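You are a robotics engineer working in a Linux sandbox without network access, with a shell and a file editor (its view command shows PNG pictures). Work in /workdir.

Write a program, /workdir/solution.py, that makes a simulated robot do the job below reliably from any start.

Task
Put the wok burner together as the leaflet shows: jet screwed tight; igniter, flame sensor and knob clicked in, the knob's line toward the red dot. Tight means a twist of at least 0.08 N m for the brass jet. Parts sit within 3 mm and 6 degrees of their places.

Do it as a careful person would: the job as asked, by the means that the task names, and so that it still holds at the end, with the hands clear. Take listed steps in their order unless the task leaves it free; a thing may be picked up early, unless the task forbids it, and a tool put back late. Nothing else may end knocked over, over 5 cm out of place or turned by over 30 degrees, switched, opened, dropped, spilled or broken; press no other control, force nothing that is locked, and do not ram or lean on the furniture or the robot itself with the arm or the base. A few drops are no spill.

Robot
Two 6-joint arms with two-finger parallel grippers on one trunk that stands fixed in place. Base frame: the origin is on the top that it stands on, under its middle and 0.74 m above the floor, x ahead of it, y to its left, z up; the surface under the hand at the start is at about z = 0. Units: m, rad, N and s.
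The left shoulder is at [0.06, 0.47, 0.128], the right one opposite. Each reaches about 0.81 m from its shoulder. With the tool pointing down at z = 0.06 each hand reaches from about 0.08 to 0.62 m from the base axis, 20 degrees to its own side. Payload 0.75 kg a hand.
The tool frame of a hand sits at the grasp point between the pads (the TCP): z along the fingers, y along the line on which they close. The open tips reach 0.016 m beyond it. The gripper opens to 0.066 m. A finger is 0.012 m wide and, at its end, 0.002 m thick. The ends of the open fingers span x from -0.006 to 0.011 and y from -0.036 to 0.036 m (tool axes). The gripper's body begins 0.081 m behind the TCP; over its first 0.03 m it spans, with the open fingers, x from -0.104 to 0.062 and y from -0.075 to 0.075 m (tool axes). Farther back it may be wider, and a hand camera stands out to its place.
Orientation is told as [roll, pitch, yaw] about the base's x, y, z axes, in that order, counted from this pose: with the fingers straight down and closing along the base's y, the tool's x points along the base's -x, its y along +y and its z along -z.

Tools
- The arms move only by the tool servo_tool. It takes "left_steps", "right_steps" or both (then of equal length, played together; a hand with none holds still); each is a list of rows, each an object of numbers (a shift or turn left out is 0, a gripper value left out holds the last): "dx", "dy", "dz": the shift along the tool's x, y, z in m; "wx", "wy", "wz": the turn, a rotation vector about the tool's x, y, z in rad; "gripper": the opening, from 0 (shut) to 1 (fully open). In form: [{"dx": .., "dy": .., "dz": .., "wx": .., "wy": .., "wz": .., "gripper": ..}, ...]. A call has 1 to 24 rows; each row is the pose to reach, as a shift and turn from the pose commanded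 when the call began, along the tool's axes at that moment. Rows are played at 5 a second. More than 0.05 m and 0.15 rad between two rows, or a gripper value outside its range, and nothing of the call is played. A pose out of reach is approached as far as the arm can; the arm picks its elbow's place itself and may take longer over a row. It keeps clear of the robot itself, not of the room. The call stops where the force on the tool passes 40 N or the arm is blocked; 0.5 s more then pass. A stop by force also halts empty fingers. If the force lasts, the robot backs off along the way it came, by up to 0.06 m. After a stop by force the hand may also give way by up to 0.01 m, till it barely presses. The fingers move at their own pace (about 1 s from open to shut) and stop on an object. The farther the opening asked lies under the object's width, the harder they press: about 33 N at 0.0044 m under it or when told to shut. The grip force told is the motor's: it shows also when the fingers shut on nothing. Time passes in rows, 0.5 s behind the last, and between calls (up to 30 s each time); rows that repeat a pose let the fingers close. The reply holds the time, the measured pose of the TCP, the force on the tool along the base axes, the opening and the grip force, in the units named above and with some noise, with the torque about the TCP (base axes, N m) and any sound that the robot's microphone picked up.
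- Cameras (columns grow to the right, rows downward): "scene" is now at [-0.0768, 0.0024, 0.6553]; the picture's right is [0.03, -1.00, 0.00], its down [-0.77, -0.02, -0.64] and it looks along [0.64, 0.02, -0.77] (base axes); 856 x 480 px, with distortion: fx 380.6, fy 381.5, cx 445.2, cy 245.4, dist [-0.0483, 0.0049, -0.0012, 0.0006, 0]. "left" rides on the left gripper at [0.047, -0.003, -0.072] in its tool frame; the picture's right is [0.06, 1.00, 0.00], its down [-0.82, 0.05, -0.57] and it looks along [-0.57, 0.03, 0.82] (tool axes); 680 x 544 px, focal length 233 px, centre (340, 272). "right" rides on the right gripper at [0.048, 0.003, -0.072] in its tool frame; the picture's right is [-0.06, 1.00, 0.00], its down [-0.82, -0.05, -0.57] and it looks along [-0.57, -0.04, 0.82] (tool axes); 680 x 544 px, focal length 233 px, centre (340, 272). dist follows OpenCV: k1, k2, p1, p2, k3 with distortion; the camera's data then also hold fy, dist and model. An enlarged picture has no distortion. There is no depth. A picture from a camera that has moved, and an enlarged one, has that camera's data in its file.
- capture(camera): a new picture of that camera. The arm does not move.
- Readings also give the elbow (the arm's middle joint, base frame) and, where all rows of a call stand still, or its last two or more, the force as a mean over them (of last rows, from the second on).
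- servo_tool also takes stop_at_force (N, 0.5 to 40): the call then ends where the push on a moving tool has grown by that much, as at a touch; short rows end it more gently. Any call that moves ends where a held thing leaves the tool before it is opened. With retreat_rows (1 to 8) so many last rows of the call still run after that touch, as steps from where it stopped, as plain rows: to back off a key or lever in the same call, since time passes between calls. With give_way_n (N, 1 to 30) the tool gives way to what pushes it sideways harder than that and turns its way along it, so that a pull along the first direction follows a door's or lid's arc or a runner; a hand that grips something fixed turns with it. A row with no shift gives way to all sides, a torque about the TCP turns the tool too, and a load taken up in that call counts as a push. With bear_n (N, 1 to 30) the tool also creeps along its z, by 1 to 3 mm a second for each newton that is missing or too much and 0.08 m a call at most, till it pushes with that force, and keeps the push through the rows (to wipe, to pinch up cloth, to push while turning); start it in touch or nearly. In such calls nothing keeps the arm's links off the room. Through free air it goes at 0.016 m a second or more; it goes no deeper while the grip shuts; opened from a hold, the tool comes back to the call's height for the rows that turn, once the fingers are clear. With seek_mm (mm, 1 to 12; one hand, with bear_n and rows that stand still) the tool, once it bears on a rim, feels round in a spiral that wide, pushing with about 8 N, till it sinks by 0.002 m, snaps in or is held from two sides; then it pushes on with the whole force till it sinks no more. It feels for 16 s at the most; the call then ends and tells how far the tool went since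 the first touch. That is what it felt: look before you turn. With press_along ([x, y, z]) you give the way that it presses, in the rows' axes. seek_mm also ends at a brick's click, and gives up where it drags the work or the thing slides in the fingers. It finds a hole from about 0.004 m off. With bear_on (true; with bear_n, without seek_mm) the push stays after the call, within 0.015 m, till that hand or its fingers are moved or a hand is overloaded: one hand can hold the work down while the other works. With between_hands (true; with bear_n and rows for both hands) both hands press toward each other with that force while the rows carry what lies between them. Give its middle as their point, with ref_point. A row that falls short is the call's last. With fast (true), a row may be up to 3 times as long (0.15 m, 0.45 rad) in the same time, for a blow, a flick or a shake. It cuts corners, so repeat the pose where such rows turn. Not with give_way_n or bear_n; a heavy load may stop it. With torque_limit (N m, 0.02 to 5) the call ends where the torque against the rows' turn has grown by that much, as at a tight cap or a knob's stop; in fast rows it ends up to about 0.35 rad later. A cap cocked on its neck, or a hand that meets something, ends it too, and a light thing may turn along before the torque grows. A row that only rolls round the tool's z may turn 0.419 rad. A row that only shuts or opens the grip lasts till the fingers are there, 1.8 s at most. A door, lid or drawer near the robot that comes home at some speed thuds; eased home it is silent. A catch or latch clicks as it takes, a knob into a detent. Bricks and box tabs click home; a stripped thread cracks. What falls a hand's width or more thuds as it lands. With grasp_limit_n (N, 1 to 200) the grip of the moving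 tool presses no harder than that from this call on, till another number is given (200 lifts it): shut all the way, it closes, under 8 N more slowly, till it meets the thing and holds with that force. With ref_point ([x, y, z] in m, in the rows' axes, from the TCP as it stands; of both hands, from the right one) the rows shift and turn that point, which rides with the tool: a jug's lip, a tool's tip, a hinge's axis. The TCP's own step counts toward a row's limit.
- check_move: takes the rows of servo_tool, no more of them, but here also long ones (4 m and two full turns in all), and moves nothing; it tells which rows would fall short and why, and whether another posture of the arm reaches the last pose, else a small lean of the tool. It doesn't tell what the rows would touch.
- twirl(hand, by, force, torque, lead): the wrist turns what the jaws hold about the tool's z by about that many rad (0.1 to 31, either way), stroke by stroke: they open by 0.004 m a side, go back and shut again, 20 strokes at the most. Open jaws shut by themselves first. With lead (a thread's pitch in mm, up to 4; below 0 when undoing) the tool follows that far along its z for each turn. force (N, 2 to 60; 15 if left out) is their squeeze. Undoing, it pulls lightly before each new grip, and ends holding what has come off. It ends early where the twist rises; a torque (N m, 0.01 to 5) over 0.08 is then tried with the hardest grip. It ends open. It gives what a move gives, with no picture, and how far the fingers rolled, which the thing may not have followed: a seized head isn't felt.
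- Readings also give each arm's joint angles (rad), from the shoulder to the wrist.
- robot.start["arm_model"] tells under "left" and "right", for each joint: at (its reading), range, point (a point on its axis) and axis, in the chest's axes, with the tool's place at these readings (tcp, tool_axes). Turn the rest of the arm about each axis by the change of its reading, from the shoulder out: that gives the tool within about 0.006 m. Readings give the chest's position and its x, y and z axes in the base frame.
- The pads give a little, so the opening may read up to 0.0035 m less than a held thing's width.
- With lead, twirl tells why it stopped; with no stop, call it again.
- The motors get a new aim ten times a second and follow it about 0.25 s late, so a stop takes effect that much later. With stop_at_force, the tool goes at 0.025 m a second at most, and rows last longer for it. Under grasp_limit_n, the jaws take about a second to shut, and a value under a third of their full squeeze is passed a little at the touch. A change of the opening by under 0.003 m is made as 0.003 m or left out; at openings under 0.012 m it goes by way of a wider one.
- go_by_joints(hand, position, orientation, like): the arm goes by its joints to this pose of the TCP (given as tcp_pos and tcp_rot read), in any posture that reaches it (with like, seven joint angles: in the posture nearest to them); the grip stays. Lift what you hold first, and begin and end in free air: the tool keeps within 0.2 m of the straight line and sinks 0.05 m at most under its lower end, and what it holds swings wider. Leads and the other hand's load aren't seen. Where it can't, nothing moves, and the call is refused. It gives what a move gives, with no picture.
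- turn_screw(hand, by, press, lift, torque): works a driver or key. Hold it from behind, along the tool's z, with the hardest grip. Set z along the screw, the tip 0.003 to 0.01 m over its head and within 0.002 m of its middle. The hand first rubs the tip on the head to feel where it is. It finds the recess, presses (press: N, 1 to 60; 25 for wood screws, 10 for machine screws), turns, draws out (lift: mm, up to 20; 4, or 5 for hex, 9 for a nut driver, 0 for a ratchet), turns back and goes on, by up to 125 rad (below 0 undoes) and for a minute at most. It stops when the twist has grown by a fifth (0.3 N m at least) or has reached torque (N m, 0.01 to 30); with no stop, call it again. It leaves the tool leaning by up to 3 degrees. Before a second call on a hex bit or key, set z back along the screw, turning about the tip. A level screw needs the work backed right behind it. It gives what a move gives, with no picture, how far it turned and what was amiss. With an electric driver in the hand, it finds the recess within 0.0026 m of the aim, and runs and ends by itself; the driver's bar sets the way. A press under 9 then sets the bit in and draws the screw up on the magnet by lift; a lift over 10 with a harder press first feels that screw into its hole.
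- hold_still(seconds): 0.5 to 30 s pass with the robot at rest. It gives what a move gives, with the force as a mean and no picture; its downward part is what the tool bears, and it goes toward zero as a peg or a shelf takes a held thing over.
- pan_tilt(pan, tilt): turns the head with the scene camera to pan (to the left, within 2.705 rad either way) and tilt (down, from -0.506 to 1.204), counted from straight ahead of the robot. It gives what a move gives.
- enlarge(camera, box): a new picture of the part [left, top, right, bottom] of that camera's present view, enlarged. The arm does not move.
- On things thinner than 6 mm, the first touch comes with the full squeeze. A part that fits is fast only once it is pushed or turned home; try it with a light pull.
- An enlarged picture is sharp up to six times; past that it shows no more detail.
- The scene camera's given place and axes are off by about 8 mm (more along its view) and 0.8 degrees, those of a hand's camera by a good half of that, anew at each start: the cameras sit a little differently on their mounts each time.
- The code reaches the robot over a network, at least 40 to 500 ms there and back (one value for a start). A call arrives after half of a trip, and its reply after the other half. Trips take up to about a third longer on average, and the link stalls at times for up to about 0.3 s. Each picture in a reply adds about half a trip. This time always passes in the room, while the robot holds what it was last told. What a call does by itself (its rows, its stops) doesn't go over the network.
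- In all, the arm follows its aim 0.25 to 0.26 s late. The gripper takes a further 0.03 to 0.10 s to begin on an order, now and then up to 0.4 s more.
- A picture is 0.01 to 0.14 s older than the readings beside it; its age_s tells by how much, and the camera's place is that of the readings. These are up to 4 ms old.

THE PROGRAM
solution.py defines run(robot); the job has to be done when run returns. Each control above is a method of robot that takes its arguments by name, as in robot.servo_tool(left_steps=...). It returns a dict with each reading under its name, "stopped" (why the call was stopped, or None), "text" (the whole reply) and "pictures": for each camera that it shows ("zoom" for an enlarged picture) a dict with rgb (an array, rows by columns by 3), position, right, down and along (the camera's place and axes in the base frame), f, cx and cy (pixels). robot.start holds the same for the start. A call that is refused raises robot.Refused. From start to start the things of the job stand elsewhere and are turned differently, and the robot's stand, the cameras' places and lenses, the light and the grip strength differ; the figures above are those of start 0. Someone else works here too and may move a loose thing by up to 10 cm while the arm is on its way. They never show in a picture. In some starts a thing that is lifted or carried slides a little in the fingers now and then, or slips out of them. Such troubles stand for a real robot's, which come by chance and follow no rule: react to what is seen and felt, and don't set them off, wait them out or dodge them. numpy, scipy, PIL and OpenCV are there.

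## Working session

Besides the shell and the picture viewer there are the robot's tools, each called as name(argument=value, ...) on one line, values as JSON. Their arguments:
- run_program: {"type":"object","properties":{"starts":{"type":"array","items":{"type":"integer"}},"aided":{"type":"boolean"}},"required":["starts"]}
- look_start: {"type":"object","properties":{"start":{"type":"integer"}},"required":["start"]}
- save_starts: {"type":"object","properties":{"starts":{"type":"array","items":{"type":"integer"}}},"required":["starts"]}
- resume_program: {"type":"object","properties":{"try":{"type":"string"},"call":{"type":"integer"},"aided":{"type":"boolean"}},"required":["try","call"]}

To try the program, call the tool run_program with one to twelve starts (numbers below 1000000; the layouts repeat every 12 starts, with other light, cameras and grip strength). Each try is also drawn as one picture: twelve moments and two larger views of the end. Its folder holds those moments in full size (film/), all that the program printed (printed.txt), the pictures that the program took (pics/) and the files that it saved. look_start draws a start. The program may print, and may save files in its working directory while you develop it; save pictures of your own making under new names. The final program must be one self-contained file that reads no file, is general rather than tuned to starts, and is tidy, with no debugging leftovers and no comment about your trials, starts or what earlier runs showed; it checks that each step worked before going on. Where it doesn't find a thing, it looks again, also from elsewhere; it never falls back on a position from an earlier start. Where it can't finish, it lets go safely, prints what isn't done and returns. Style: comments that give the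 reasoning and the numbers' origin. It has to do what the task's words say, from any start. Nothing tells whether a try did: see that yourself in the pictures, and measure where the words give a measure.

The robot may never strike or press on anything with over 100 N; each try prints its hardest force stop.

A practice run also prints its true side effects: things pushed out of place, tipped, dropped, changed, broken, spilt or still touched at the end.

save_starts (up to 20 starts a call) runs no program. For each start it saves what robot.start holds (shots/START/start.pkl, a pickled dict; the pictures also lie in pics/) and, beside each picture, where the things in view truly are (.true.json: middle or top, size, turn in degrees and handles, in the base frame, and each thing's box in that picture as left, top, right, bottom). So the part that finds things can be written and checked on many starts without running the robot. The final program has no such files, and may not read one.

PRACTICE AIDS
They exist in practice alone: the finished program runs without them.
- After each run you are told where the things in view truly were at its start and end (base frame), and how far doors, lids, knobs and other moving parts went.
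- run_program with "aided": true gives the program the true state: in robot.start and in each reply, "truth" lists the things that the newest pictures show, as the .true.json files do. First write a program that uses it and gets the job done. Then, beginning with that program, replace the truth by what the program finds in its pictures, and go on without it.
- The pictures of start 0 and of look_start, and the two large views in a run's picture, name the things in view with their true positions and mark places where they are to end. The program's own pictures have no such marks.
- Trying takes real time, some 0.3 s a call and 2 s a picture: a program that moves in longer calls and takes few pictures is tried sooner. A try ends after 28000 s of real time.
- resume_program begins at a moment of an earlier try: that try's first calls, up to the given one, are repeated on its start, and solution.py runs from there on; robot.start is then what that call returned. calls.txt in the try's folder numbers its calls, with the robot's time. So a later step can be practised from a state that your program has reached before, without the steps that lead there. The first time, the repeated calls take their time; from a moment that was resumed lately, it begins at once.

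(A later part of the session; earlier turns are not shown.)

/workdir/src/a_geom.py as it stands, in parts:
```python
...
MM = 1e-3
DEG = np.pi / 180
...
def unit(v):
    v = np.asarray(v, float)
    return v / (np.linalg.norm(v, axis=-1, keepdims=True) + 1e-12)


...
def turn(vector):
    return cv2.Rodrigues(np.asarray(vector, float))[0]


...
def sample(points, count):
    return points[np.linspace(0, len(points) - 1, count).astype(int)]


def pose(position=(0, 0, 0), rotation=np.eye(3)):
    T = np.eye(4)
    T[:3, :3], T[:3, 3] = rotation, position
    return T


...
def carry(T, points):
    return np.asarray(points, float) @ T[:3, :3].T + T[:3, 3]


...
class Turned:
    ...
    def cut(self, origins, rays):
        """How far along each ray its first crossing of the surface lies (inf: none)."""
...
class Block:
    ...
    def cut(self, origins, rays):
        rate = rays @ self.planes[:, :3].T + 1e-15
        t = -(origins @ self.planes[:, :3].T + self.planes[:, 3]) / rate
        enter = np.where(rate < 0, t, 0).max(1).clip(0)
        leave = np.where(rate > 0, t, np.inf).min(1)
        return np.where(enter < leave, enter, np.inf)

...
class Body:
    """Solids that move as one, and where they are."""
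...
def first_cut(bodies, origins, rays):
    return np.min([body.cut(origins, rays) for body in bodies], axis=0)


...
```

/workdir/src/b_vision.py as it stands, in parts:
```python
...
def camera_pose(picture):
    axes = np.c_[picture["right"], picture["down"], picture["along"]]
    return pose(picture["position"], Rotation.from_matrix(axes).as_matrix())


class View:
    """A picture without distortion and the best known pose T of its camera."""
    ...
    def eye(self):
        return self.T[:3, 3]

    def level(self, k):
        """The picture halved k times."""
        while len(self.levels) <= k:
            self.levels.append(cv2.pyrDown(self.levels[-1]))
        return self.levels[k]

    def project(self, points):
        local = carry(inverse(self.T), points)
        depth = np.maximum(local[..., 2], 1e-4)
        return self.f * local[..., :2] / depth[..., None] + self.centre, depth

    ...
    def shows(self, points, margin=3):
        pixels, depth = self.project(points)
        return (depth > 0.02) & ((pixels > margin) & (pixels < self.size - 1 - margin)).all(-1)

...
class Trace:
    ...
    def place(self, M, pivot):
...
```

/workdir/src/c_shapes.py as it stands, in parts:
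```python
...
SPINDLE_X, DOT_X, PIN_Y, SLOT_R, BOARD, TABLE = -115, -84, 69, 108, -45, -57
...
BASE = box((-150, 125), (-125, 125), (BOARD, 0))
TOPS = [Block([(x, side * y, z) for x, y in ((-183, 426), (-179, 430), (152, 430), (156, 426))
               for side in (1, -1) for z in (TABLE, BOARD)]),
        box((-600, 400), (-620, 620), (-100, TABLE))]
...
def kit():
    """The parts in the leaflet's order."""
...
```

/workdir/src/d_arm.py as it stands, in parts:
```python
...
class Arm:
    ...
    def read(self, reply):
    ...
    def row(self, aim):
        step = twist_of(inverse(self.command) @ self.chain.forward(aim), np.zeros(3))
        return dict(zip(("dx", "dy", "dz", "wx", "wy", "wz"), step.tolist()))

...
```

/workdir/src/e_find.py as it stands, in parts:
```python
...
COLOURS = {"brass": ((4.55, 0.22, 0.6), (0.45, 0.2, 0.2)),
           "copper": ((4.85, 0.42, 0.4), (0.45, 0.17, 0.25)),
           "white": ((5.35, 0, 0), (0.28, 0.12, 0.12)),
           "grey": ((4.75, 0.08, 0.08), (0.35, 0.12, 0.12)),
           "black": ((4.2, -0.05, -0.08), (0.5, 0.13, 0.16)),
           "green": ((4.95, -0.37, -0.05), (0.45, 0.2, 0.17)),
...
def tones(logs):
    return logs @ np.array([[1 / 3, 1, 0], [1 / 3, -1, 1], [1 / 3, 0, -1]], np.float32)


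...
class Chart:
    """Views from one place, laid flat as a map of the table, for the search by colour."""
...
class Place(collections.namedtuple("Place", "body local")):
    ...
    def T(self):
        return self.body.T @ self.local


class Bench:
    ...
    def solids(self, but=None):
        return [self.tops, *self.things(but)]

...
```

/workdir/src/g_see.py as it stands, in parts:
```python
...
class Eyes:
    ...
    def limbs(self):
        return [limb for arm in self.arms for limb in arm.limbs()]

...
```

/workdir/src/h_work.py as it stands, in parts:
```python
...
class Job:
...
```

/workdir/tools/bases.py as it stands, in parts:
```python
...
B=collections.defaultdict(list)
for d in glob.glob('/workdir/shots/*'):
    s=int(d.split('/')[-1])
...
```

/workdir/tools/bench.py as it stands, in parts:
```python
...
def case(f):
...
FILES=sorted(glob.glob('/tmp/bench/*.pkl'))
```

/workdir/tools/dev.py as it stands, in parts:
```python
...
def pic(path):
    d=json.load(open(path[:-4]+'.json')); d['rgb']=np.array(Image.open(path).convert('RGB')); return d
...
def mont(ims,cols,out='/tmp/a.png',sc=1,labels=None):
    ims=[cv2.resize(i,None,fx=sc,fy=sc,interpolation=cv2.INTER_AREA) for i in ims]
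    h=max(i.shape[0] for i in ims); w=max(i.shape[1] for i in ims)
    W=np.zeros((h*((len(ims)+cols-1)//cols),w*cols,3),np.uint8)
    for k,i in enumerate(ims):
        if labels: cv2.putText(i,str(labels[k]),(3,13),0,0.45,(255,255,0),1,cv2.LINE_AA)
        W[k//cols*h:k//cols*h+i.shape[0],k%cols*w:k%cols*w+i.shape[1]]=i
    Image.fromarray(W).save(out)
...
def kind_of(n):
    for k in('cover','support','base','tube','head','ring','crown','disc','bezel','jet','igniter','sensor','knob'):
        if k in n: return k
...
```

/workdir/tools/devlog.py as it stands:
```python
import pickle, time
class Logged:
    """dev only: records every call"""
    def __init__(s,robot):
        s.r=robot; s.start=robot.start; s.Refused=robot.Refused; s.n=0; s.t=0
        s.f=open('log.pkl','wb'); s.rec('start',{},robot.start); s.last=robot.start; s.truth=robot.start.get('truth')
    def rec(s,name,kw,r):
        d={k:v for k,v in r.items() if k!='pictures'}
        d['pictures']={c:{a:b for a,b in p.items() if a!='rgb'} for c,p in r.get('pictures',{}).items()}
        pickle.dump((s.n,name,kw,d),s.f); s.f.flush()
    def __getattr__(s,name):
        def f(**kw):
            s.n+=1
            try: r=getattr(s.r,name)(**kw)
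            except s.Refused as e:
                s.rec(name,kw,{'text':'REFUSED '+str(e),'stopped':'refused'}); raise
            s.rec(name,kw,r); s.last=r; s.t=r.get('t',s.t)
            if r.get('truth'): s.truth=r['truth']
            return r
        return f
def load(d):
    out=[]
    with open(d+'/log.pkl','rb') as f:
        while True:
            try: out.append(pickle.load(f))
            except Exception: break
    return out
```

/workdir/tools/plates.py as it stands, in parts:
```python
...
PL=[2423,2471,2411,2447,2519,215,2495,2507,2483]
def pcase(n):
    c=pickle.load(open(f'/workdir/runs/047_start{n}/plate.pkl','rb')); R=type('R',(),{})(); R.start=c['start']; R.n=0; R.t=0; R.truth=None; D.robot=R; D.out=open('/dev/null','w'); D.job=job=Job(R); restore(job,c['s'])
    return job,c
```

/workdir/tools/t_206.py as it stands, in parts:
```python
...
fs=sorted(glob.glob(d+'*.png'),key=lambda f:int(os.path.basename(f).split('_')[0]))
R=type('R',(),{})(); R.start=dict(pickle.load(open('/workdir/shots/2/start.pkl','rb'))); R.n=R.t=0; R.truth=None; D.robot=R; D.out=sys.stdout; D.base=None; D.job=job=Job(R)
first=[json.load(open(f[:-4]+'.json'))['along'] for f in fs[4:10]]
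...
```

```bash
cd /workdir && cat tools/bench.py tools/plates.py tools/t_plate.py tools/dev.py; ls shots | wc -l; ls shots/2447 shots/2447/pics
```

```text
# dev: ranks of the true spots in cached overviews
__name__='x'; exec(open('/workdir/tools/replay.py').read())
def case(f):
    c=pickle.load(open(f,'rb')); R=type('R',(),{})(); R.start=c['start']; job=Job(R)
    for a,q in zip(job.arms,c['q']): a.q=q
    b=job.bench=job.eyes.bench=Bench(c['burner'],[a.foot for a in job.arms])
    for p,T in zip(b.parts,c['Ts']):
        p.T=T; ts=[t for t in c['truth'] if kind_of(t[0])==kind_of(p.name)]
        p.true=None if not ts else min(ts,key=lambda t:0 if T is None else length(t[1]-p.centre))
        if p.true and (T is None or length(p.true[1]-p.centre)>8*MM):
            p.T=p.about(p.true[1],turn(p.true[2]*DEG*Z)@turn(-p.true[3]*DEG*Y))
    return job,[View(*v) for v in c['views']],c
FILES=sorted(glob.glob('/tmp/bench/*.pkl'))
__name__='x'; exec(open('/workdir/tools/replay.py').read())
PL=[2423,2471,2411,2447,2519,215,2495,2507,2483]
def pcase(n):
    c=pickle.load(open(f'/workdir/runs/047_start{n}/plate.pkl','rb')); R=type('R',(),{})(); R.start=c['start']; R.n=0; R.t=0; R.truth=None; D.robot=R; D.out=open('/dev/null','w'); D.job=job=Job(R); restore(job,c['s'])
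    return job,c
exec(open('/workdir/tools/plates.py').read())
def one(n):
    job,c=pcase(n); b=job.bench; p=b.parts[2]; ctr=carry(c['T'],p.middle); out=[n]
    def er(T): return '%s ax %.0f'%(((carry(T,p.middle)-ctr)/MM).round(1),angle_between(T[:3,2],c['T'][:3,2])/DEG)
    views=[View(*v) for v in c['over']]; head=View(*c['head']); ch=Chart(views,b.tops); hid=job.eyes.limbs(); p.T=None
    spots=ch.spots(p,[*b.things(p),b.bounds,*b.feet,*hid],6)
    k=[(i,round(float(m),2)) for i,(m,r) in enumerate(spots) if angle_between(r,ctr-ch.eye)<.02]; out.append(('spot',k,round(float(spots[0][0]),2)))
    if k:
        ray=spots[k[0][0]][1]; centre=ch.eye+ray*(b.tops.cut(ch.eye,ray[None])[0]+9*MM/ray[2]); t=time.time()
        s=b.recognise(head,p,centre,b.solids(p)+hid); out.append(s and 'head %s sup %.2f merit %.2f paint %.2f %.1fs'%(er(s.T),s.support,s.merit,s.paint,time.time()-t))
    for (pv,snap),sh in zip(c['hand'],(4,3.5,1.2)):
        T0=p.T if sh<2 else p.about(ctr,c['T'][:3,:3]@(DOWN if sh==4 else np.eye(3)))
        if T0 is None: continue
        restore(job,snap); b=job.bench; p=b.parts[2]; p.T=T0; arm=job.arms[1]; arm.view=lambda *a:View(*pv); n0=len(D.fits); t=time.time()
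        try: job.eyes.inspect(arm,p,sh*MM); f=[x[0] for x in D.fits[n0:]]; out.append('\n    %s %s %.1fs'%(er(p.T),[round(max(f[i:i+8]),2) for i in range(0,len(f),8)],time.time()-t))
        except Trouble as e: out.append('\n    FAIL')
    return ' '.join(map(str,out))
for n in PL: print(one(n))
import sys, json, glob, os, pickle
os.environ.setdefault("OPENBLAS_NUM_THREADS","1")
sys.path.insert(0,'/workdir/tools')
for _f in sorted(glob.glob('/workdir/src/[a-y]_*.py')):
    exec(compile(open(_f).read(),_f,'exec'))
from PIL import Image
from devlog import load
np.set_printoptions(precision=2,suppress=True,linewidth=160)
R0=np.diag([-1.,1,-1])
def pic(path):
    d=json.load(open(path[:-4]+'.json')); d['rgb']=np.array(Image.open(path).convert('RGB')); return d
def rawview(path):
    p=pic(path); v=View(p,camera_pose(p)); v.T0=v.T.copy(); v.name=path; return v
def draw(view,bodies,blockers=(),img=None,color=(0,255,0),sc=1):
    if img is None: img=cv2.resize(view.rgb,None,fx=sc,fy=sc,interpolation=cv2.INTER_CUBIC)
    t=Trace(view,bodies,blockers,np.zeros(3))
    for u,v in (t.pixels+.5)*sc-.5:
        cv2.circle(img,(int(round(u*8)),int(round(v*8))),7,color,-1,cv2.LINE_AA,3)
    return img
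def mont(ims,cols,out='/tmp/a.png',sc=1,labels=None):
    ims=[cv2.resize(i,None,fx=sc,fy=sc,interpolation=cv2.INTER_AREA) for i in ims]
    h=max(i.shape[0] for i in ims); w=max(i.shape[1] for i in ims)
    W=np.zeros((h*((len(ims)+cols-1)//cols),w*cols,3),np.uint8)
    for k,i in enumerate(ims):
        if labels: cv2.putText(i,str(labels[k]),(3,13),0,0.45,(255,255,0),1,cv2.LINE_AA)
        W[k//cols*h:k//cols*h+i.shape[0],k%cols*w:k%cols*w+i.shape[1]]=i
    Image.fromarray(W).save(out)
def tcp(r,h): return pose(r[h+'_tcp_pos'],Rotation.from_euler('xyz',r[h+'_tcp_rot']).as_matrix()@R0)
def onplane(v,px,z):
    r=v.rays(np.array(px,float)); return v.eye+r*((z-v.eye[2])/r[:,2])[:,None]
def tw(t): return np.r_[t[:3]/MM,t[3:]/DEG]
def kind_of(n):
    for k in('cover','support','base','tube','head','ring','crown','disc','bezel','jet','igniter','sensor','knob'):
        if k in n: return k
def crop(views,c,bodies,blockers=(),r=.035,n=230,color=(0,255,0)):
    v=min(views,key=lambda v:abs(v.project(c)[0]/v.size-.5).max()); px,dep=v.project(c); s=n/(2*r*v.f/dep)
    A=np.array([[s,0,n/2-s*px[0]],[0,s,n/2-s*px[1]]]); im=cv2.warpAffine(v.rgb,A,(n,n),flags=cv2.INTER_CUBIC)
    if bodies:
        for u,w in Trace(v,bodies,blockers,c).pixels@A[:,:2].T+A[:,2]:
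            if abs(u)<1e4 and abs(w)<1e4: cv2.circle(im,(int(u*8),int(w*8)),5,color,-1,cv2.LINE_AA,3)
    return im
78
shots/2447:
pics
start.pkl

shots/2447/pics:
000_left.json
000_left.png
000_left.true.json
000_right.json
000_right.png
000_right.true.json
000_scene.json
000_scene.png
000_scene.true.json
```

```bash
cd /workdir && cat tools/replay.py && cat > tools/cast.py <<'EOF'
exec(open('/workdir/tools/bench.py').read()); exec(open('/workdir/tools/plates.py').read().split('\n',1)[1])
def part_tones(views,part,blockers):
    found=[]; within=part.middle+.9*(sample(part.coat,300)-part.middle)
    for view in views:
        rays=unit(carry(part.T,within)-view.eye); depth=part.cut(view.eye,rays); free=depth<first_cut(blockers,view.eye,rays)
        pts=view.eye+rays[free]*depth[free,None]; u,v=view.project(pts[view.shows(pts)])[0].round().astype(int).T
        found+=list(tones(view.level(0)[v,u]))
    return np.median(found,0) if len(found)>10 else np.full(3,np.nan)
def surf(views,b):
    ch=Chart(views,b.tops); rays=unit(ch.points-ch.eye).reshape(-1,3)
    h=((ch.eye[2]+rays[:,2]*b.tops.cut(ch.eye,rays)-b.tops.T[2,3])/MM).round().reshape(ch.odd.shape); seen=ch.tones[...,0]>0
    return {k:np.median(ch.tones[(h==v)&seen],0) for k,v in (('steel',0),('board',BOARD),('table',TABLE))}
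rows={}
for f in FILES:
    job,views,c=case(f); b=job.bench; r=surf(views,b)
    for p in b.parts:
        if p.T is not None: r[kind_of(p.name)]=part_tones(views,p,b.solids(p))
    rows[os.path.basename(f)[:-4]]=r
for n in PL:
    job,c=pcase(n); b=job.bench; views=[View(*v) for v in c['over']]; r=surf(views,b)
    for p in b.parts:
        if p.T is not None: r[kind_of(p.name)]=part_tones(views,p,b.solids(p))
    rows[str(n)]=r
pickle.dump(rows,open('/tmp/cast.pkl','wb'))
for k,r in rows.items(): print(k,*[f'{q} {r.get(q)}' for q in ('steel','board','table','igniter')])
EOF
python tools/cast.py
```

```text
# dev only: replays a logged inspect / measure offline
exec(open('/workdir/tools/dev.py').read()); exec(open('/workdir/tools/hooks.py').read())
_cache={}
def runlog(run):
    if run not in _cache:
        d='/workdir/runs/'+run; L=load(d); files=sorted(glob.glob(d+'/pics/*.png'),key=lambda f:int(os.path.basename(f).split('_')[0]))
        groups=[list(g) for _,g in itertools.groupby(files,key=lambda f:os.path.basename(f).split('_')[0])]
        withp=[e[0] for e in L if e[3].get('pictures')]
        _cache[run]=L,dict(zip(withp,groups)),records(d)
    return _cache[run]
class Replay:
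    Refused=RuntimeError
    def __init__(s,run,n,first=None):
        s.L,s.files,_=runlog(run); s.n=n; s.t=0; L0,f0,_=runlog(first or run)
        s.start=dict(L0[0][3],pictures={f.split('_')[-1][:-4]:pic(f) for f in f0[0]}); s.truth=s.start.get('truth')
    def reply(s,n):
        r=s.L[n][3]
        if r.get('truth'): s.truth=r['truth']
        return dict(r,pictures={f.split('_')[-1][:-4]:pic(f) for f in s.files.get(n,[])})
    def __getattr__(s,name):
        def f(**kw):
            s.n+=1; assert s.L[s.n][1]==name,(s.n,s.L[s.n][1],name); return s.reply(s.n)
        return f
VIEWS=[]
_vi=View.__init__
def _view(self,*a): _vi(self,*a); VIEWS.append(self)
View.__init__=_view
def setup(run,end,kinds=('inspect','measure'),first=None):
    """job in the state before the record that ends at call `end`"""
    rec=[r for r in runlog(run)[2] if r[1]==end and r[2] in kinds][0]
    D.robot=Replay(run,rec[0],first); D.out=sys.stdout; D.rec=None; D.job=job=Job(D.robot); restore(job,rec[4]); VIEWS.clear()
    args=[[a for a in job.arms if a.name==x[1]][0] if isinstance(x,tuple) and x[0]=='arm' else job.bench.parts[x[1]] if isinstance(x,tuple) and x[0]=='part' else x for x in rec[3]]
    return job,rec,args
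def redo(run,end,first=None):
    job,rec,args=setup(run,end,first=first)
    try: getattr(job.eyes,rec[2])(*args)
    except Trouble as e: print('TROUBLE',e)
    return job,args[0],args[1],list(VIEWS)
def show(run,ends,sc=.7,first=None,out='/tmp/a.png',cols=3):
    ims=[]
    for end in ends:
        job,arm,part,views=redo(run,end,first)
        for v in views:
            im=draw(v,[job.bench.fittings],job.bench.things()[1:]+job.eyes.limbs(),color=(255,0,255))
            draw(v,[Body(fingers(arm.gap)[:2],arm.pose)],job.bench.things(),im,(0,200,255))
            if part.T is not None: draw(v,[part],job.bench.solids(part)+job.eyes.limbs(),im)
            ims.append(im)
    mont(ims,cols,out,sc)
if __name__=='__main__' and len(sys.argv)>2: show(sys.argv[1],[int(x) for x in sys.argv[2:]])
120 steel [5.05 0.02 0.  ] board [4.83 0.22 0.09] table [5.1  0.13 0.09] igniter [ 5.33  0.03 -0.  ]
125 steel [ 5.01  0.07 -0.04] board [4.75 0.26 0.09] table [4.86 0.13 0.08] igniter [ 5.55  0.07 -0.03]
127 steel [4.98 0.07 0.01] board [4.73 0.25 0.12] table [4.85 0.19 0.17] igniter [5.25 0.07 0.01]
130 steel [ 4.97 -0.01 -0.02] board [4.82 0.18 0.12] table [4.93 0.11 0.11] igniter [ 5.4  -0.01 -0.02]
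132 steel [5.02 0.03 0.01] board [4.81 0.23 0.14] table [4.89 0.12 0.14] igniter [ 5.25  0.03 -0.01]
133 steel [5.11 0.05 0.01] board [4.82 0.26 0.11] table [4.98 0.15 0.22] igniter [ 5.34  0.05 -0.  ]
134 steel [4.97 0.02 0.  ] board [4.75 0.21 0.08] table [4.93 0.11 0.06] igniter [ 5.42 -0.01 -0.03]
135 steel [ 5.29  0.04 -0.1 ] board [4.93 0.21 0.05] table [5.12 0.13 0.01] igniter [ 5.4   0.03 -0.11]
136 steel [ 5.    0.11 -0.01] board [4.87 0.32 0.12] table [4.9  0.15 0.21] igniter [ 5.31  0.11 -0.01]
137 steel [ 5.01  0.05 -0.08] board [4.85 0.22 0.07] table [ 5.08  0.16 -0.  ] igniter [ 5.44  0.06 -0.03]
138 steel [ 5.04  0.07 -0.01] board [4.8  0.27 0.1 ] table [4.98 0.22 0.07] igniter [ 5.3   0.07 -0.03]
139 steel [ 5.06 -0.03 -0.01] board [4.83 0.17 0.07] table [4.93 0.09 0.07] igniter [ 5.31 -0.03 -0.04]
140 steel [5.09 0.01 0.02] board [4.81 0.2  0.12] table [4.95 0.08 0.15] igniter [5.45 0.   0.01]
141 steel [ 4.91 -0.03  0.  ] board [4.76 0.15 0.11] table [4.79 0.06 0.18] igniter [ 5.11 -0.03  0.03]
142 steel [4.94 0.03 0.01] board [4.74 0.24 0.1 ] table [4.91 0.15 0.13] igniter [ 5.35  0.01 -0.03]
143 steel [ 5.25  0.04 -0.01] board [4.87 0.24 0.1 ] table [4.99 0.09 0.21] igniter [5.15 0.08 0.01]
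145 steel [ 5.09 -0.02 -0.08] board [4.85 0.2  0.07] table [4.95 0.11 0.04] igniter [ 5.33 -0.01 -0.04]
149 steel [ 4.98 -0.03 -0.  ] board [4.75 0.17 0.13] table [4.87 0.07 0.1 ] igniter [ 5.25 -0.03  0.01]
153 steel [ 5.11 -0.04 -0.02] board [4.87 0.15 0.11] table [5.   0.04 0.16] igniter [ 5.32 -0.04  0.01]
154 steel [ 5.15  0.05 -0.04] board [4.91 0.24 0.06] table [4.98 0.1  0.17] igniter [ 5.51  0.03 -0.03]
156 steel [ 5.07  0.04 -0.03] board [4.84 0.26 0.05] table [4.98 0.14 0.18] igniter [ 5.42  0.01 -0.06]
157 steel [ 5.02  0.07 -0.07] board [4.75 0.26 0.03] table [4.85 0.21 0.06] igniter [ 5.28  0.08 -0.07]
158 steel [ 5.3   0.   -0.03] board [5.07 0.21 0.06] table [5.34 0.07 0.05] igniter [ 5.61 -0.02 -0.01]
159 steel [ 5.37  0.03 -0.04] board [5.04 0.22 0.07] table [5.23 0.15 0.04] igniter [ 5.52  0.03 -0.03]
160 steel [ 5.01  0.08 -0.08] board [4.79 0.24 0.02] table [5.   0.15 0.04] igniter [ 5.44  0.07 -0.1 ]
161 steel [ 4.95 -0.    0.03] board [4.76 0.18 0.11] table [4.89 0.07 0.15] igniter [ 5.31 -0.01  0.03]
162 steel [ 5.08  0.01 -0.03] board [4.89 0.18 0.08] table [4.93 0.07 0.15] igniter [ 5.37  0.01 -0.06]
163 steel [ 5.19  0.07 -0.01] board [4.92 0.24 0.1 ] table [5.05 0.15 0.08] igniter [ 5.38  0.06 -0.03]
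164 steel [ 5.19 -0.02  0.02] board [4.98 0.16 0.11] table [5.2  0.07 0.12] igniter [ 5.48 -0.04  0.01]
165 steel [ 5.26  0.07 -0.02] board [5.01 0.28 0.14] table [5.1  0.12 0.17] igniter [5.38 0.07 0.01]
166 steel [ 5.25 -0.   -0.01] board [4.98 0.19 0.06] table [5.17 0.09 0.09] igniter [ 5.48 -0.02 -0.03]
167 steel [ 5.01 -0.03 -0.02] board [4.84 0.22 0.17] table [4.98 0.06 0.23] igniter [5.17 0.03 0.08]
170 steel [ 5.24 -0.03  0.02] board [4.95 0.16 0.07] table [5.09 0.05 0.06] igniter [ 5.55 -0.06 -0.01]
171 steel [ 4.94 -0.06 -0.17] board [4.75 0.21 0.01] table [ 4.9   0.09 -0.  ] igniter [ 5.23 -0.04 -0.13]
172 steel [ 4.95 -0.03 -0.  ] board [4.78 0.17 0.15] table [4.82 0.13 0.1 ] igniter [ 5.41 -0.01  0.02]
173 steel [ 4.99  0.05 -0.02] board [4.84 0.24 0.07] table [4.94 0.18 0.11] igniter [ 5.35  0.04 -0.03]
174 steel [5.18 0.09 0.12] board [4.97 0.3  0.25] table [5.06 0.19 0.2 ] igniter [5.43 0.09 0.1 ]
175 steel [ 5.05 -0.04  0.04] board [4.77 0.15 0.09] table [4.92 0.07 0.08] igniter [ 5.28 -0.04  0.04]
176 steel [5.09 0.05 0.05] board [4.84 0.26 0.16] table [5.   0.11 0.18] igniter [5.42 0.04 0.05]
177 steel [ 5.08  0.02 -0.04] board [4.84 0.27 0.1 ] table [4.92 0.11 0.2 ] igniter [ 5.32  0.04 -0.  ]
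178 steel [ 5.04 -0.03 -0.02] board [4.78 0.15 0.1 ] table [4.91 0.07 0.05] igniter [ 5.34 -0.05 -0.04]
179 steel [5.21 0.02 0.02] board [4.89 0.21 0.17] table [5.11 0.08 0.21] igniter [5.35 0.05 0.04]
180 steel [ 5.06  0.04 -0.02] board [4.79 0.23 0.08] table [5.02 0.15 0.05] igniter [ 5.32  0.03 -0.04]
181 steel [ 5.04  0.04 -0.04] board [4.85 0.25 0.1 ] table [4.89 0.13 0.12] igniter [ 5.32  0.05 -0.02]
2423 steel [ 5.26  0.03 -0.09] board [4.95 0.27 0.1 ] table [5.06 0.17 0.03] igniter [ 5.3   0.07 -0.03]
2471 steel [ 5.27 -0.03  0.02] board [4.99 0.18 0.17] table [5.2  0.09 0.18] igniter [ 5.45 -0.02  0.09]
2411 steel [ 5.11 -0.04  0.03] board [4.73 0.15 0.13] table [4.92 0.04 0.16] igniter [ 5.03 -0.01  0.07]
2447 steel [5.12 0.27 0.03] board [4.92 0.49 0.13] table [5.1  0.39 0.14] igniter None
2519 steel [ 5.08  0.02 -0.05] board [4.77 0.2  0.07] table [4.95 0.06 0.15] igniter [ 5.1   0.03 -0.04]
215 steel [ 5.18 -0.02 -0.08] board [4.86 0.17 0.07] table [5.08 0.05 0.07] igniter [ 5.34 -0.01 -0.07]
2495 steel [ 5.44 -0.04 -0.02] board [5.19 0.17 0.12] table [5.37 0.01 0.11] igniter [5.59 0.   0.  ]
2507 steel [ 5.22 -0.07 -0.08] board [4.99 0.17 0.07] table [5.21 0.03 0.09] igniter [ 5.34 -0.03 -0.02]
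2483 steel [ 5.24  0.05 -0.04] board [4.95 0.25 0.07] table [5.16 0.15 0.09] igniter [ 5.39  0.06 -0.02]
```

View /workdir/shots/2447/pics/000_scene.png

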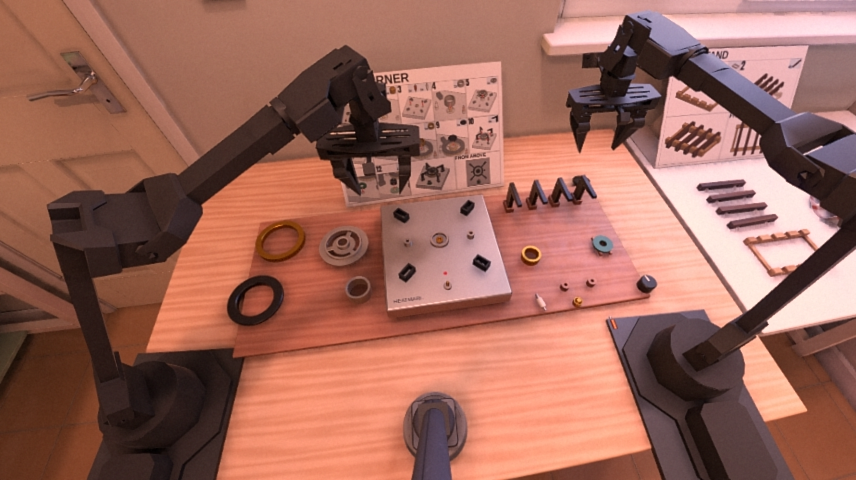

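```bash
cd /workdir && cat src/h_work.py src/z_run.py src/_head.txt; grep -n "lens\|def view" -A2 src/d_arm.py
```

```text
# ----------------------------------------------------------------------------- the job

STROKE = 2.6        # the wrist turns this far to both sides of its middle, rad
TIGHT = 0.08        # N m, from the task


class Job:
    def __init__(self, robot):
        self.robot, self.arms = robot, [Arm(robot, name) for name in ("left", "right")]
        self.eyes, self.bench, self.planner = Eyes(robot, self.arms), None, None

    # -- getting about

    @staticmethod
    def parking(arm):
        """High before its own shoulder, an arm is clear of the work and of the head's view,
        and its camera faces the middle of the table."""
        return pose(arm.chain.shoulder + (0.23, -arm.side * 0.07, 0.21),
                    tool_axes(-arm.side * 75 * DEG, 36 * DEG))

    def park(self, arm):
        if not arm.parked:
            # It has to get away, however tight the way. Open fingers free the camera's view.
            arm.follow(self.planner.route(arm, self.parking(arm), arm.gap, -99), OPEN, -3)
            arm.parked = True

    def stand_back(self):
        for arm in self.arms:
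            with contextlib.suppress(Trouble):
                self.park(arm)

    def travel(self, arm, T, gap=None):
        """One arm works at a time, so they cannot meet."""
        for other in self.arms:
            if other is not arm:
                self.park(other)
        arm.parked = False
        arm.follow(self.planner.route(arm, T, gap or arm.gap), gap)

    def prepare(self):
        for arm in self.arms:
            arm.jump(arm.solve(self.parking(arm)))
            arm.parked = True
        self.look_around()
        self.planner = Planner(self.bench, self.arms, self.eyes.head[:3, 3])
        for arm in self.arms:
            self.calibrate(arm)

    def calibrate(self, arm):
        """Looks at the burner from postures that differ in every joint, the first ones high
        enough for an arm that is some 30 mm from where it reads."""
        found = 0
        for k, (spot, yaw, lean) in enumerate((
                ((-0.03, 0.06, 0.13), -45, 23), ((-0.04, 0.24, 0.13), -75, 54),
                ((-0.2, 0.14, 0.08), -20, 25), ((-0.09, 0.08, 0.07), 20, 0),
                ((-0.09, 0.08, 0.07), -80, 0))):
            H = pose(self.bench.burner[:3, 3] + np.multiply(spot, (1, arm.side, 1)),
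                     tool_axes(arm.side * yaw * DEG, lean * DEG))
            self.travel(arm, H)
            arm.step(arm.q + (-1) ** k * 2 * RUN_UP * [1, 1, -1, 1, 1, 1])      # shows the friction
            view = arm.view()
            if k == 0:
                self.eyes.find_fingers(arm, [view, arm.lens.frame])
                view.T = arm.pose @ arm.eye
            found += self.eyes.find_hand(arm, [view])
        if found < 3:
            raise Trouble(f"the {arm.name} camera does not show the burner")

    def look_around(self, patches=6):
        """Someone may have moved things since the last look."""
        for arm in self.arms:
            self.park(arm)
        views = self.eyes.overview()
        self.bench = self.eyes.bench
        self.eyes.survey([part for part in self.bench.parts if part.seat is None], views,
                         self.eyes.head_view, patches)

    def peer_at(self, points, part):
        arm, H = self.planner.lookout(points, part)
        self.travel(arm, H, OPEN)
        return arm

    def seek(self, part):
        """Looks with the head, then with the hands behind what hides things from it. A guess
        gets a close look from a safe height before a hand goes near it."""
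        table = [(x, side * y, BOARD) for x, y in ((150, 330), (0, 60), (-170, 250), (0, 480))
                 for side in (-1, 1)]
        if part.T is not None and not part.sure:
            part.T = shifted(part.T, -self.bench.drop(part, part.T) * Z)
        for tried, spot in enumerate([None] * 4 + table + [None] * 2):
            try:
                if spot is None:
                    self.look_around(6 + 3 * tried)
                else:
                    middle = carry(self.bench.burner, np.array(spot) * MM + 0.08 * Z)
                    arm = self.peer_at(around(middle, MM), part)
                    self.eyes.survey([part], [arm.view()], arm.view)
                if part.T is not None and not part.sure:
                    arm = self.peer_at(carry(part.T, sample(part.skin, 30)), part)
                    self.eyes.inspect(arm, part, 4 * MM)
                    if self.bench.on_burner(part.centre):
                        self.eyes.measure(arm, part, MM, 2 * DEG)
                if part.T is not None:
                    return
            except Trouble as trouble:
                print(f"{trouble}; looking on")
                if not part.sure:
                    self.eyes.refute(part)
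                self.recover()
        raise Lost(f"the {part.name} is nowhere to be seen")

    # -- handling a part

    def take(self, part, seat, shunned):
        """Picks the part up, and tells where it is to go next."""
        for arm in self.arms:
            # How near its foot the robot lets a hand go depends on the present opening.
            if arm.foot.distance(part.centre[None], 0.1)[0] < 0.1:
                arm.jaws(grips(part)[0].width + max(ROOMS))
        for _ in range(3):
            leg = self.planner.leg(part, seat, shunned)
            arm, G, part.T = leg.arm, leg.pinch.G, leg.start
            shunned.append(part.T @ G)
            self.travel(arm, part.T @ G @ pose(-BACK * Z), leg.grip.gaps[0])
            self.eyes.inspect(arm, part, 3.5 * MM)
            shift, angle = misfit(part, part.T, leg.start)
            if shift < 8 * MM and angle < 8 * DEG:
                break
            shunned.pop()
        else:
            raise Trouble(f"the {part.name} seems to lie differently at each look")
        arm.move(part.T @ G @ pose(-18 * MM * Z))
        if arm.touches:
            raise Trouble(f"the {arm.name} hand meets something on its way to the {part.name}")
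        before = part.T
        self.eyes.inspect(arm, part, 1.2 * MM)
        shift, angle = misfit(part, part.T, before)
        if shift > 6 * MM or angle > 12 * DEG:
            raise Trouble(f"the {part.name} lies differently from close by")
        H = part.T @ G
        arm.move(H)
        within = np.array([1, 1, 0]) * (0.6 * MM + (arm.gap - leg.pinch.width) / 8) + 1.2 * MM * Z
        if length((arm.pose - H)[:3, 3] / within) > 1 and not arm.touches:
            arm.approach(H, -12 * MM * H[:3, 2], within, 2)
        if length((arm.pose - H)[:3, 3]) > 4.5 * MM:
            raise Trouble(f"the {arm.name} fingers do not get around the {part.name}")
        arm.jaws(0)
        if not leg.grip.width - 5 * MM < arm.gap < leg.pinch.width + 2.5 * MM:
            raise Trouble(f"the fingers shut to {arm.gap / MM:.0f} mm on the {part.name}")
        # Shutting centres the part between the fingers; along them it stays as it lay.
        G = leg.grip.G @ inverse(H) @ arm.pose
        G[:3, 3] -= G[:3, 1] * (G[:3, 1] @ (G - leg.grip.G)[:3, 3])
        arm.part, arm.grip = part, leg.grip._replace(G=G)
        return leg

    def bring(self, part, seat, shunned):
        """Carries the part one leg of its way. If it won't go there, it is put back."""
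        leg = self.take(part, seat, shunned)
        origin = self.bench.place_of(part)
        leg.arm.feel(shifted(leg.arm.pose, (self.bench.rim(part, part.T) + ABOVE) * Z), 8 * MM)
        for _ in range(3):
            try:
                self.put(part, leg)
                shunned.pop()
                return
            except Trouble as trouble:
                if leg.arm.part is None:
                    raise
                print(f"{trouble}; trying again")
        self.put(part, leg._replace(goal=origin, grip=leg.grip._replace(gaps=leg.grip.gaps[::-1])))

    @staticmethod
    def hand_over(leg, height):
        """The hand's pose that has the part, as it sits in the fingers now, above its goal."""
        arm, goal = leg.arm, leg.goal.T
        if not arm.part.folds:
            R = (goal @ leg.grip.G @ inverse(arm.grip.G))[:3, :3]
            goal = pose(goal[:3, 3], turn_onto(R[:, 2], goal[:3, 2]) @ R)
        # At the end of its reach the hand has to lean, which must not move the part's foot.
        H = shifted(goal @ arm.grip.G, height * Z)
        return shifted(H, ((H - arm.pose_at(arm.solve(H))) @ inverse(arm.grip.G))[:3, 3])

    def overlap(self, part, leg):
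        """How far short of its goal the part stops because the hand touches down first."""
        hand = carry(self.hand_over(leg, part.fall), hand_cloud(round(leg.arm.gap / MM)))
        return max(-distances([self.bench.tops, *self.bench.obstacles(part)], hand).min(), 0)

    def put(self, part, leg):
        arm = leg.arm
        rim = self.bench.rim(part, leg.goal.T)
        self.travel(arm, self.hand_over(leg, rim + ABOVE))
        taken_askew = leg.pinch.width != leg.grip.width
        self.eyes.measure(arm, part, 1.5 * MM, (12 if taken_askew else 3) * DEG)
        if self.overlap(part, leg) > 3 * MM:
            raise Trouble(f"the {part.name} has shifted too far in the fingers")
        arm.clicked = False
        if rim:
            self.insert(part, leg)
        else:
            arm.move(self.hand_over(leg, 4 * MM))
            arm.feel(self.hand_over(leg, -0.5 * MM))
        self.let_go(arm, leg.grip.gaps[1])
        part.fast = arm.clicked and part.fastening == "click"
        self.eyes.measure(arm, part, MM, 2 * DEG)

    @staticmethod
    def is_in(part, seat, slack):
        """Whether the part is in its seat, or at most slack above it. The bounds are two
        thirds of the task's 3 mm and 6 degrees; the rest is for the cameras' error."""
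        proud = np.clip((part.T - seat.T)[2, 3], 0, slack)
        shift, angle = misfit(part, part.T, shifted(seat.T, proud * Z))
        return shift < 2 * MM and angle < 4 * DEG

    def check(self, arm, part, seat):
        self.eyes.measure(arm, part, MM, 2 * DEG)
        if not self.is_in(part, seat, 0):
            raise Trouble(f"the {part.name} does not sit right")

    def insert(self, part, leg):
        """Lines the part up just over its seat and lowers it. The lead-ins forgive less than
        1 mm. After a miss the aim spirals out, starting opposite to where the hand strayed."""
        arm, aside = leg.arm, 0 * Z
        for attempt in range(5):
            for _ in range(3):
                arm.approach(shifted(self.hand_over(leg, part.depth + 3 * MM), aside), 5 * MM * Z,
                             (0.5 * MM, 0.5 * MM, 2 * MM))
                self.eyes.measure(arm, part, 0.7 * MM, 1.5 * DEG)
                if length((part.T - leg.goal.T)[:2, 3] - aside[:2]) < 0.8 * MM and (
                        misfit(part, part.T, leg.goal.T)[1] < 2 * DEG):
                    break
            arm.feel(shifted(self.hand_over(leg, -3 * MM), aside), 3 * MM)
            miss = (arm.pose @ inverse(arm.grip.G) - leg.goal.T)[:3, 3]
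            if miss[2] < max(part.slack, 1.5 * MM + min(self.overlap(part, leg), 2.5 * MM)):
                return
            way = bearing(aside) + 2.4 if attempt else bearing(-miss)      # the golden angle
            aside = heading(way) * (attempt + 1) ** 0.5 * 0.65 * MM
            arm.feel(self.hand_over(leg, part.depth + 7 * MM), 4 * MM)
            self.eyes.measure(arm, part, MM, 3 * DEG)
            if self.overlap(part, leg) > 3 * MM:
                break
        raise Trouble(f"the {part.name} does not go in")

    def let_go(self, arm, gap):
        arm.part_with()
        arm.jaws(gap)
        self.back_off(arm, -BACK * arm.pose[:3, 2])

    @staticmethod
    def back_off(arm, way):
        for share in (1, 0.6, 0.3):
            goal = shifted(arm.pose, share * way)
            if arm.reaches([goal]):
                arm.move(goal)
                return

    # -- fastening

    def stand_over(self, part, seat, height, gap):
        """Brings the nearer arm over a part, the fingertips at that height over the seat and
        the fingers as nearly straight down as its reach allows. Gives the arm, and the pose
        with the tips at the seat."""
        def hand(lean):
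            return pose(seat.T[:3, 3], tool_axes(bearing(seat.T[:3, 3] - arm.chain.shoulder), lean))

        arm = min(self.arms, key=lambda arm: length(seat.T[:3, 3] - arm.chain.shoulder))
        lean = next((lean for lean in np.arange(30) * DEG
                     if arm.reaches([shifted(hand(lean), (height + 8 * MM) * Z)])), 0)
        self.travel(arm, shifted(hand(lean), height * Z), gap)
        self.eyes.measure(arm, part, MM, 2 * DEG)
        return arm, hand(lean)

    def screw(self, part, seat):
        """Turns the jet in with the wrist alone. A full grip slips on it at 0.12 to 0.25 N m,
        which is over the twist that is asked for and spares the thread."""
        arm, H = self.stand_over(part, seat, 28 * MM, 30 * MM)
        H = H @ pose(-carry(inverse(arm.pose), arm.roll_axis()))
        arm.approach(shifted(H, 6 * MM * Z), 5 * MM * Z, (0.6 * MM, 0.6 * MM, MM))
        start = arm.rolled(arm.q, -STROKE)
        for _ in range(10):
            arm.step(start)
            arm.jaws(0, 30)
            # The reading scatters by 0.03 N m. A stop soon after a fresh grip is no chance.
            tight = arm.roll(STROKE, TIGHT + 0.03) and abs(arm.q - start)[5] < 1.2
            arm.jaws(30 * MM)
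            if tight:
                break
        arm.step(arm.rolled(start, 0))
        self.back_off(arm, 30 * MM * Z)
        self.check(arm, part, seat)
        if not tight or (part.T - seat.T)[2, 3] > 0.8 * MM:
            raise Trouble(f"the {part.name} is not tight")

    def press(self, part, seat):
        """Presses with the fingertips, as the part would slide in a grip. They stand on the
        knob's top, or on a pin's shoulder to both sides of its electrode."""
        top = part.coat[:, 2].max()
        arm, H = self.stand_over(part, seat, top + 25 * MM, 5.5 * MM)
        arm.approach(shifted(H, (top + 16 * MM) * Z), 5 * MM * Z, (0.6 * MM, 0.6 * MM, 2 * MM))
        arm.clicked, hard = False, False
        arm.feel(shifted(H, (top + MM) * Z))
        try:
            for force in range(6, 40, 4):
                if not arm.clicked:
                    arm.push(-force * Z)
        except Stopped:
            hard = force > 20       # at the robot's limit of 40 N, friction included
        arm.push(0 * Z)
        self.back_off(arm, 30 * MM * Z)
        self.check(arm, part, seat)
        # Without a click it has to be down already: a loose pin stands 1.2 mm proud.
        if not (arm.clicked or (hard and (part.T - seat.T)[2, 3] < 0.6 * MM)):
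            raise Trouble(f"the {part.name} does not click")

    def recover(self):
        """Frees the hands. What is still held is lowered onto whatever lies under it."""
        for arm in self.arms:
            if arm.part:
                drop = self.bench.drop(arm.part, arm.pose @ inverse(arm.grip.G))
                with contextlib.suppress(Trouble):
                    arm.feel(shifted(arm.pose, -drop * Z), 5 * MM)
            with contextlib.suppress(Trouble):
                if arm.part:
                    self.let_go(arm, arm.grip.gaps[1])
                elif not arm.parked:
                    arm.jaws(arm.gap + 5 * MM)
                    self.back_off(arm, -20 * MM * arm.pose[:3, 2])

    def install(self, part):
        seat, shunned = self.bench.free(part, part.seats)[0], []
        for attempt in range(12):
            try:
                if attempt == 0 or not part.sure:
                    self.seek(part)
                if not self.is_in(part, seat, part.slack):
                    self.bring(part, seat, shunned)
                    continue
                if part.fastening and not part.fast:
                    {"thread": self.screw, "click": self.press}[part.fastening](part, seat)
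                part.seat, part.fast = seat, True
                return
            except Trouble as trouble:
                print(f"{trouble}; trying again")
                self.recover()
                part.sure = part.sure and self.is_in(part, seat, part.slack)
        raise Lost(f"the {part.name} is still not in its seat")

    def assemble(self):
        """Goes through the leaflet. Most parts just rest on each other, so after each step the
        earlier ones are looked at again. Of parts that are alike, one that resists waits till
        the others are out of its way."""
        rounds = collections.Counter()
        while left := [part for part in self.bench.parts if part.seat is None]:
            part = min((part for part in left if part.name == left[0].name), key=rounds.__getitem__)
            rounds[part] += 1
            if rounds[part] > 3:
                raise Lost(f"the {part.name} could not be fitted")
            try:
                self.install(part)
            except Lost as loss:
                print(f"{loss}; coming back to it")
                self.eyes.refuted.clear()
            self.stand_back()
            self.eyes.review()

    def work(self):
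        self.prepare()
        self.assemble()

    def retire(self):
        """Leaves the hands empty and clear of the work."""
        if self.planner:
            self.recover()
            self.stand_back()


def run(robot):
    job = Job(robot)
    try:
        job.work()
        print("The wok burner is put together.")
    except (Trouble, Lost) as reason:
        job.retire()
        parts = job.bench.parts if job.bench else kit()
        print(f"Stopped: {reason}. Not done: "
              + ", ".join(part.name for part in parts if part.seat is None))
"""Puts the wok burner together as its leaflet shows.

The arms' readings are off by several mm and degrees, while the parts fit to about half a mm.
So all is done by sight. Models of the burner, the parts and the fingers are fitted to the edges
in the pictures; that finds the parts, corrects the arms' models and checks each step. A planner
picks the hand, the grip and, where one grip won't do, a place to set the part down in between.
"""
166:        self.lens = Lens(robot, name)
167-        self.mount = inverse(self.command) @ camera_pose(robot.start["pictures"][name])
168-        self.eye = inverse(self.tips) @ self.mount      # the camera in the hand's frame
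--
186:    def view(self, points=None):
187-        """A picture by the hand's camera. Its given pose is finer than the joints' readings."""
188:        picture = self.lens.shoot(self.pose @ self.eye, points)
189-        T = self.chain.forward(self.q)
190-        J = self.chain.jacobian(self.q, T[:3, 3])
```

```bash
cd /workdir && python - <<'EOF'
exec(open('tools/dev.py').read())
ims=[pic(f'shots/{n}/pics/000_{c}.png')['rgb'] for n in (2447,2423) for c in ('left','right')]
mont(ims,4,'/tmp/a.png',.45)
rows=pickle.load(open('/tmp/cast.pkl','rb'))
kinds={kind_of(p.name):p.colour for p in kit()}
for k,c in kinds.items():
    A=np.array([np.r_[r['steel'],r[k]] for r in rows.values() if k in r and np.isfinite(r[k]).all()])
    d=A[:,3:]-A[:,:3]*[0,1,1]
    print(k,c,len(A),COLOURS[c][0],'raw',A[:,3:].mean(0),A[:,3:].std(0),'bal',d.mean(0),d.std(0), 'in 2447',rows['2447'].get(k))
print(np.mean([r['steel'] for r in rows.values()],0))
EOF
```

```text
jet brass 53 (4.55, 0.22, 0.6) raw [4.64 0.22 0.51] [0.16 0.07 0.07] bal [4.64 0.2  0.53] [0.16 0.04 0.07] in 2447 [4.6  0.52 0.52]
igniter white 52 (5.35, 0, 0) raw [ 5.35  0.02 -0.01] [0.12 0.04 0.05] bal [5.35 0.   0.01] [0.12 0.02 0.03] in 2447 None
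sensor copper 53 (4.85, 0.42, 0.4) raw [4.66 0.37 0.24] [0.22 0.11 0.14] bal [4.66 0.35 0.26] [0.22 0.1  0.14] in 2447 [4.84 0.45 0.01]
tube grey 52 (4.75, 0.08, 0.08) raw [4.72 0.15 0.07] [0.14 0.05 0.04] bal [4.72 0.13 0.09] [0.14 0.04 0.04] in 2447 None
head grey 52 (4.75, 0.08, 0.08) raw [4.87 0.07 0.05] [0.11 0.04 0.04] bal [4.87 0.05 0.07] [0.11 0.02 0.03] in 2447 None
ring brass 53 (4.55, 0.22, 0.6) raw [4.38 0.28 0.68] [0.1  0.06 0.11] bal [4.38 0.25 0.69] [0.1  0.03 0.11] in 2447 [4.38 0.54 0.77]
cover black 52 (4.2, -0.05, -0.08) raw [4.04 0.04 0.01] [0.09 0.03 0.03] bal [4.04 0.03 0.03] [0.09 0.02 0.03] in 2447 None
crown brass 53 (4.55, 0.22, 0.6) raw [4.44 0.32 0.48] [0.11 0.07 0.09] bal [4.44 0.3  0.5 ] [0.11 0.04 0.09] in 2447 [4.38 0.62 0.54]
disc black 53 (4.2, -0.05, -0.08) raw [ 4.54 -0.02 -0.09] [0.18 0.05 0.06] bal [ 4.54 -0.04 -0.07] [0.18 0.06 0.05] in 2447 [ 5.09 -0.11 -0.07]
support black 53 (4.2, -0.05, -0.08) raw [4.27 0.14 0.08] [0.11 0.05 0.04] bal [4.27 0.12 0.1 ] [0.11 0.03 0.05] in 2447 [4.33 0.38 0.14]
bezel green 52 (4.95, -0.37, -0.05) raw [ 5.07 -0.41 -0.11] [0.15 0.12 0.05] bal [ 5.07 -0.43 -0.09] [0.15 0.1  0.04] in 2447 None
knob black 53 (4.2, -0.05, -0.08) raw [ 4.64 -0.03 -0.11] [0.18 0.06 0.07] bal [ 4.64 -0.05 -0.09] [0.18 0.04 0.05] in 2447 [ 4.58  0.18 -0.02]
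[ 5.1   0.02 -0.02]
```

View /tmp/a.png

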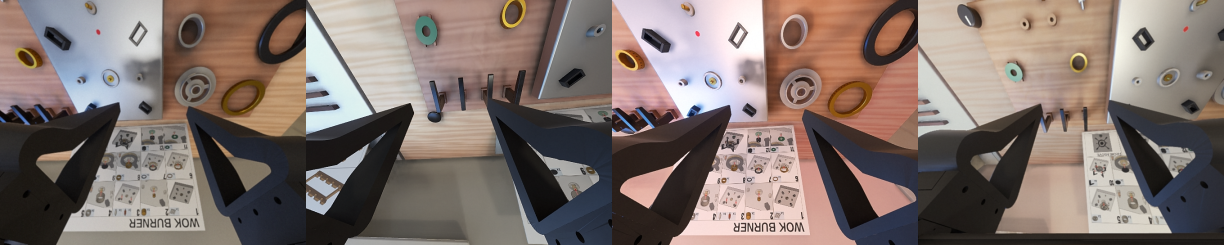

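```bash
cd /workdir && python - <<'EOF'
exec(open('tools/dev.py').read())
t=json.load(open('shots/2447/pics/000_scene.true.json')); print(str(t)[:600])
EOF
grep -n "TOPS\b\|^BOARD\|BOARD, TABLE\|^BASE" -A1 src/c_shapes.py | head -20; sed -n 184,197p src/d_arm.py; grep -n "def limbs" -A12 src/d_arm.py
```

```text
{'time_s': 0.0, 'things': [{'name': 'grey mixing tube', 'centre': [0.268, 0.142, 0.016], 'size': [0.052, 0.052, 0.026], 'yaw': -45.0, 'tilt': 0, 'foot_top_z': [0.003, 0.029], 'box': [345, 276, 372, 305]}, {'name': 'grey burner head', 'centre': [0.389, 0.184, 0.015], 'size': [0.112, 0.112, 0.024], 'yaw': -165.0, 'tilt': 0, 'foot_top_z': [0.003, 0.027], 'box': [319, 226, 368, 267]}, {'name': 'large brass flame ring', 'centre': [0.417, 0.337, 0.01], 'size': [0.112, 0.112, 0.013], 'yaw': 180.0, 'tilt': 0, 'foot_top_z': [0.003, 0.016], 'box': [255, 220, 305, 263]}, {'name': 'black cover ring', 'cen
29:SPINDLE_X, DOT_X, PIN_Y, SLOT_R, BOARD, TABLE = -115, -84, 69, 108, -45, -57
30-SLOT_ANGLES = np.array([135, 45, -45, -135]) * DEG
--
44:BASE = box((-150, 125), (-125, 125), (BOARD, 0))
45:TOPS = [Block([(x, side * y, z) for x, y in ((-183, 426), (-179, 430), (152, 430), (156, 426))
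46-               for side in (1, -1) for z in (TABLE, BOARD)]),
        self.reply = reply

    def view(self, points=None):
        """A picture by the hand's camera. Its given pose is finer than the joints' readings."""
        picture = self.lens.shoot(self.pose @ self.eye, points)
        T = self.chain.forward(self.q)
        J = self.chain.jacobian(self.q, T[:3, 3])
        miss = twist_between(T, camera_pose(picture) @ inverse(self.mount))
        self.q = self.q + np.linalg.lstsq(J, miss, rcond=1e-3)[0]
        return View(picture, self.pose @ self.eye)

    def error_terms(self, q):
        """How the hand's true pose differs from the read one, per unit of each likely cause:
        joint offsets and their change with the angle, bending, the hand's and the foot's seat."""
262:    def limbs(self):
263-        """The hand, and upper arm and forearm as rods, for what they hide from the head."""
264-        points = self.chain.links(self.q)[1]
265-        return [self.fingers(), Body(PALM, self.pose)] + [
266-            Body([peg(38, -25, length(b - a) / MM + 25)], pose(a, turn_onto(Z, unit(b - a))))
267-            for a, b in ((points[1], points[2]), (points[2], points[4]))]
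268-
269-    # -- moving it
270-
271-    def call(self, control, aim, **arguments):
272-        """Calls a control that leaves the joints with this command, unless it is stopped:
273-        then the robot takes the measured pose for its command."""
274-        try:
```

```bash
cd /workdir && cat > tools/cast2.py <<'EOF'
exec(open('/workdir/tools/dev.py').read())
out={}
for d in sorted(glob.glob('/workdir/shots/*'),key=lambda d:int(d.split('/')[-1])):
    n=int(d.split('/')[-1]); th=json.load(open(d+'/pics/000_scene.true.json'))['things']
    base=[t for t in th if kind_of(t['name'])=='base'][0]
    R=type('R',(),{})(); R.start=pickle.load(open(d+'/start.pkl','rb')); job=Job(R)
    T=pose(np.r_[base['centre'][:2],base['foot_top_z'][0]+.045],turn(base['yaw']*DEG*Z))@place(12.5,0,0); tops=Body([BASE,*TOPS],T); row=[]
    for c in ('scene','left','right'):
        p=R.start['pictures'][c]; v=View(p,camera_pose(p)); px=np.mgrid[0:v.size[0]:8,0:v.size[1]:8].reshape(2,-1).T; rays=v.rays(px)
        dep=tops.cut(v.eye,rays); h=((v.eye[2]+rays[:,2]*dep-T[2,3])/MM).round(); free=np.isinf(first_cut(job.eyes.limbs(),v.eye+35*MM*rays,rays))
        for lev in (BOARD,0):
            u,w=px[(h==lev)&free].T; row.append(np.r_[tones(np.log(np.median(v.rgb[w,u],0)+30)),len(u)] if len(u)>30 else np.full(4,np.nan))
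    out[n]=np.array(row)
A=np.array(list(out.values())); print(np.nanmedian(A,0)); print(np.nanstd(A,0))
for n,r in out.items():
    dev=r[::2,:3]-np.nanmedian(A,0)[::2,:3]
    if (abs(dev)>[.28,.12,.12]).any(): print(n,*r[:,:3])
EOF
python tools/cast2.py
```

```text
Traceback (most recent call last):
  File "/workdir/tools/cast2.py", line 5, in <module>
    base=[t for t in th if kind_of(t['name'])=='base'][0]
         ~~~~~~~~~~~~~~~~~~~~~~~~~~~~~~~~~~~~~~~~~~~~~^^^
IndexError: list index out of range
```

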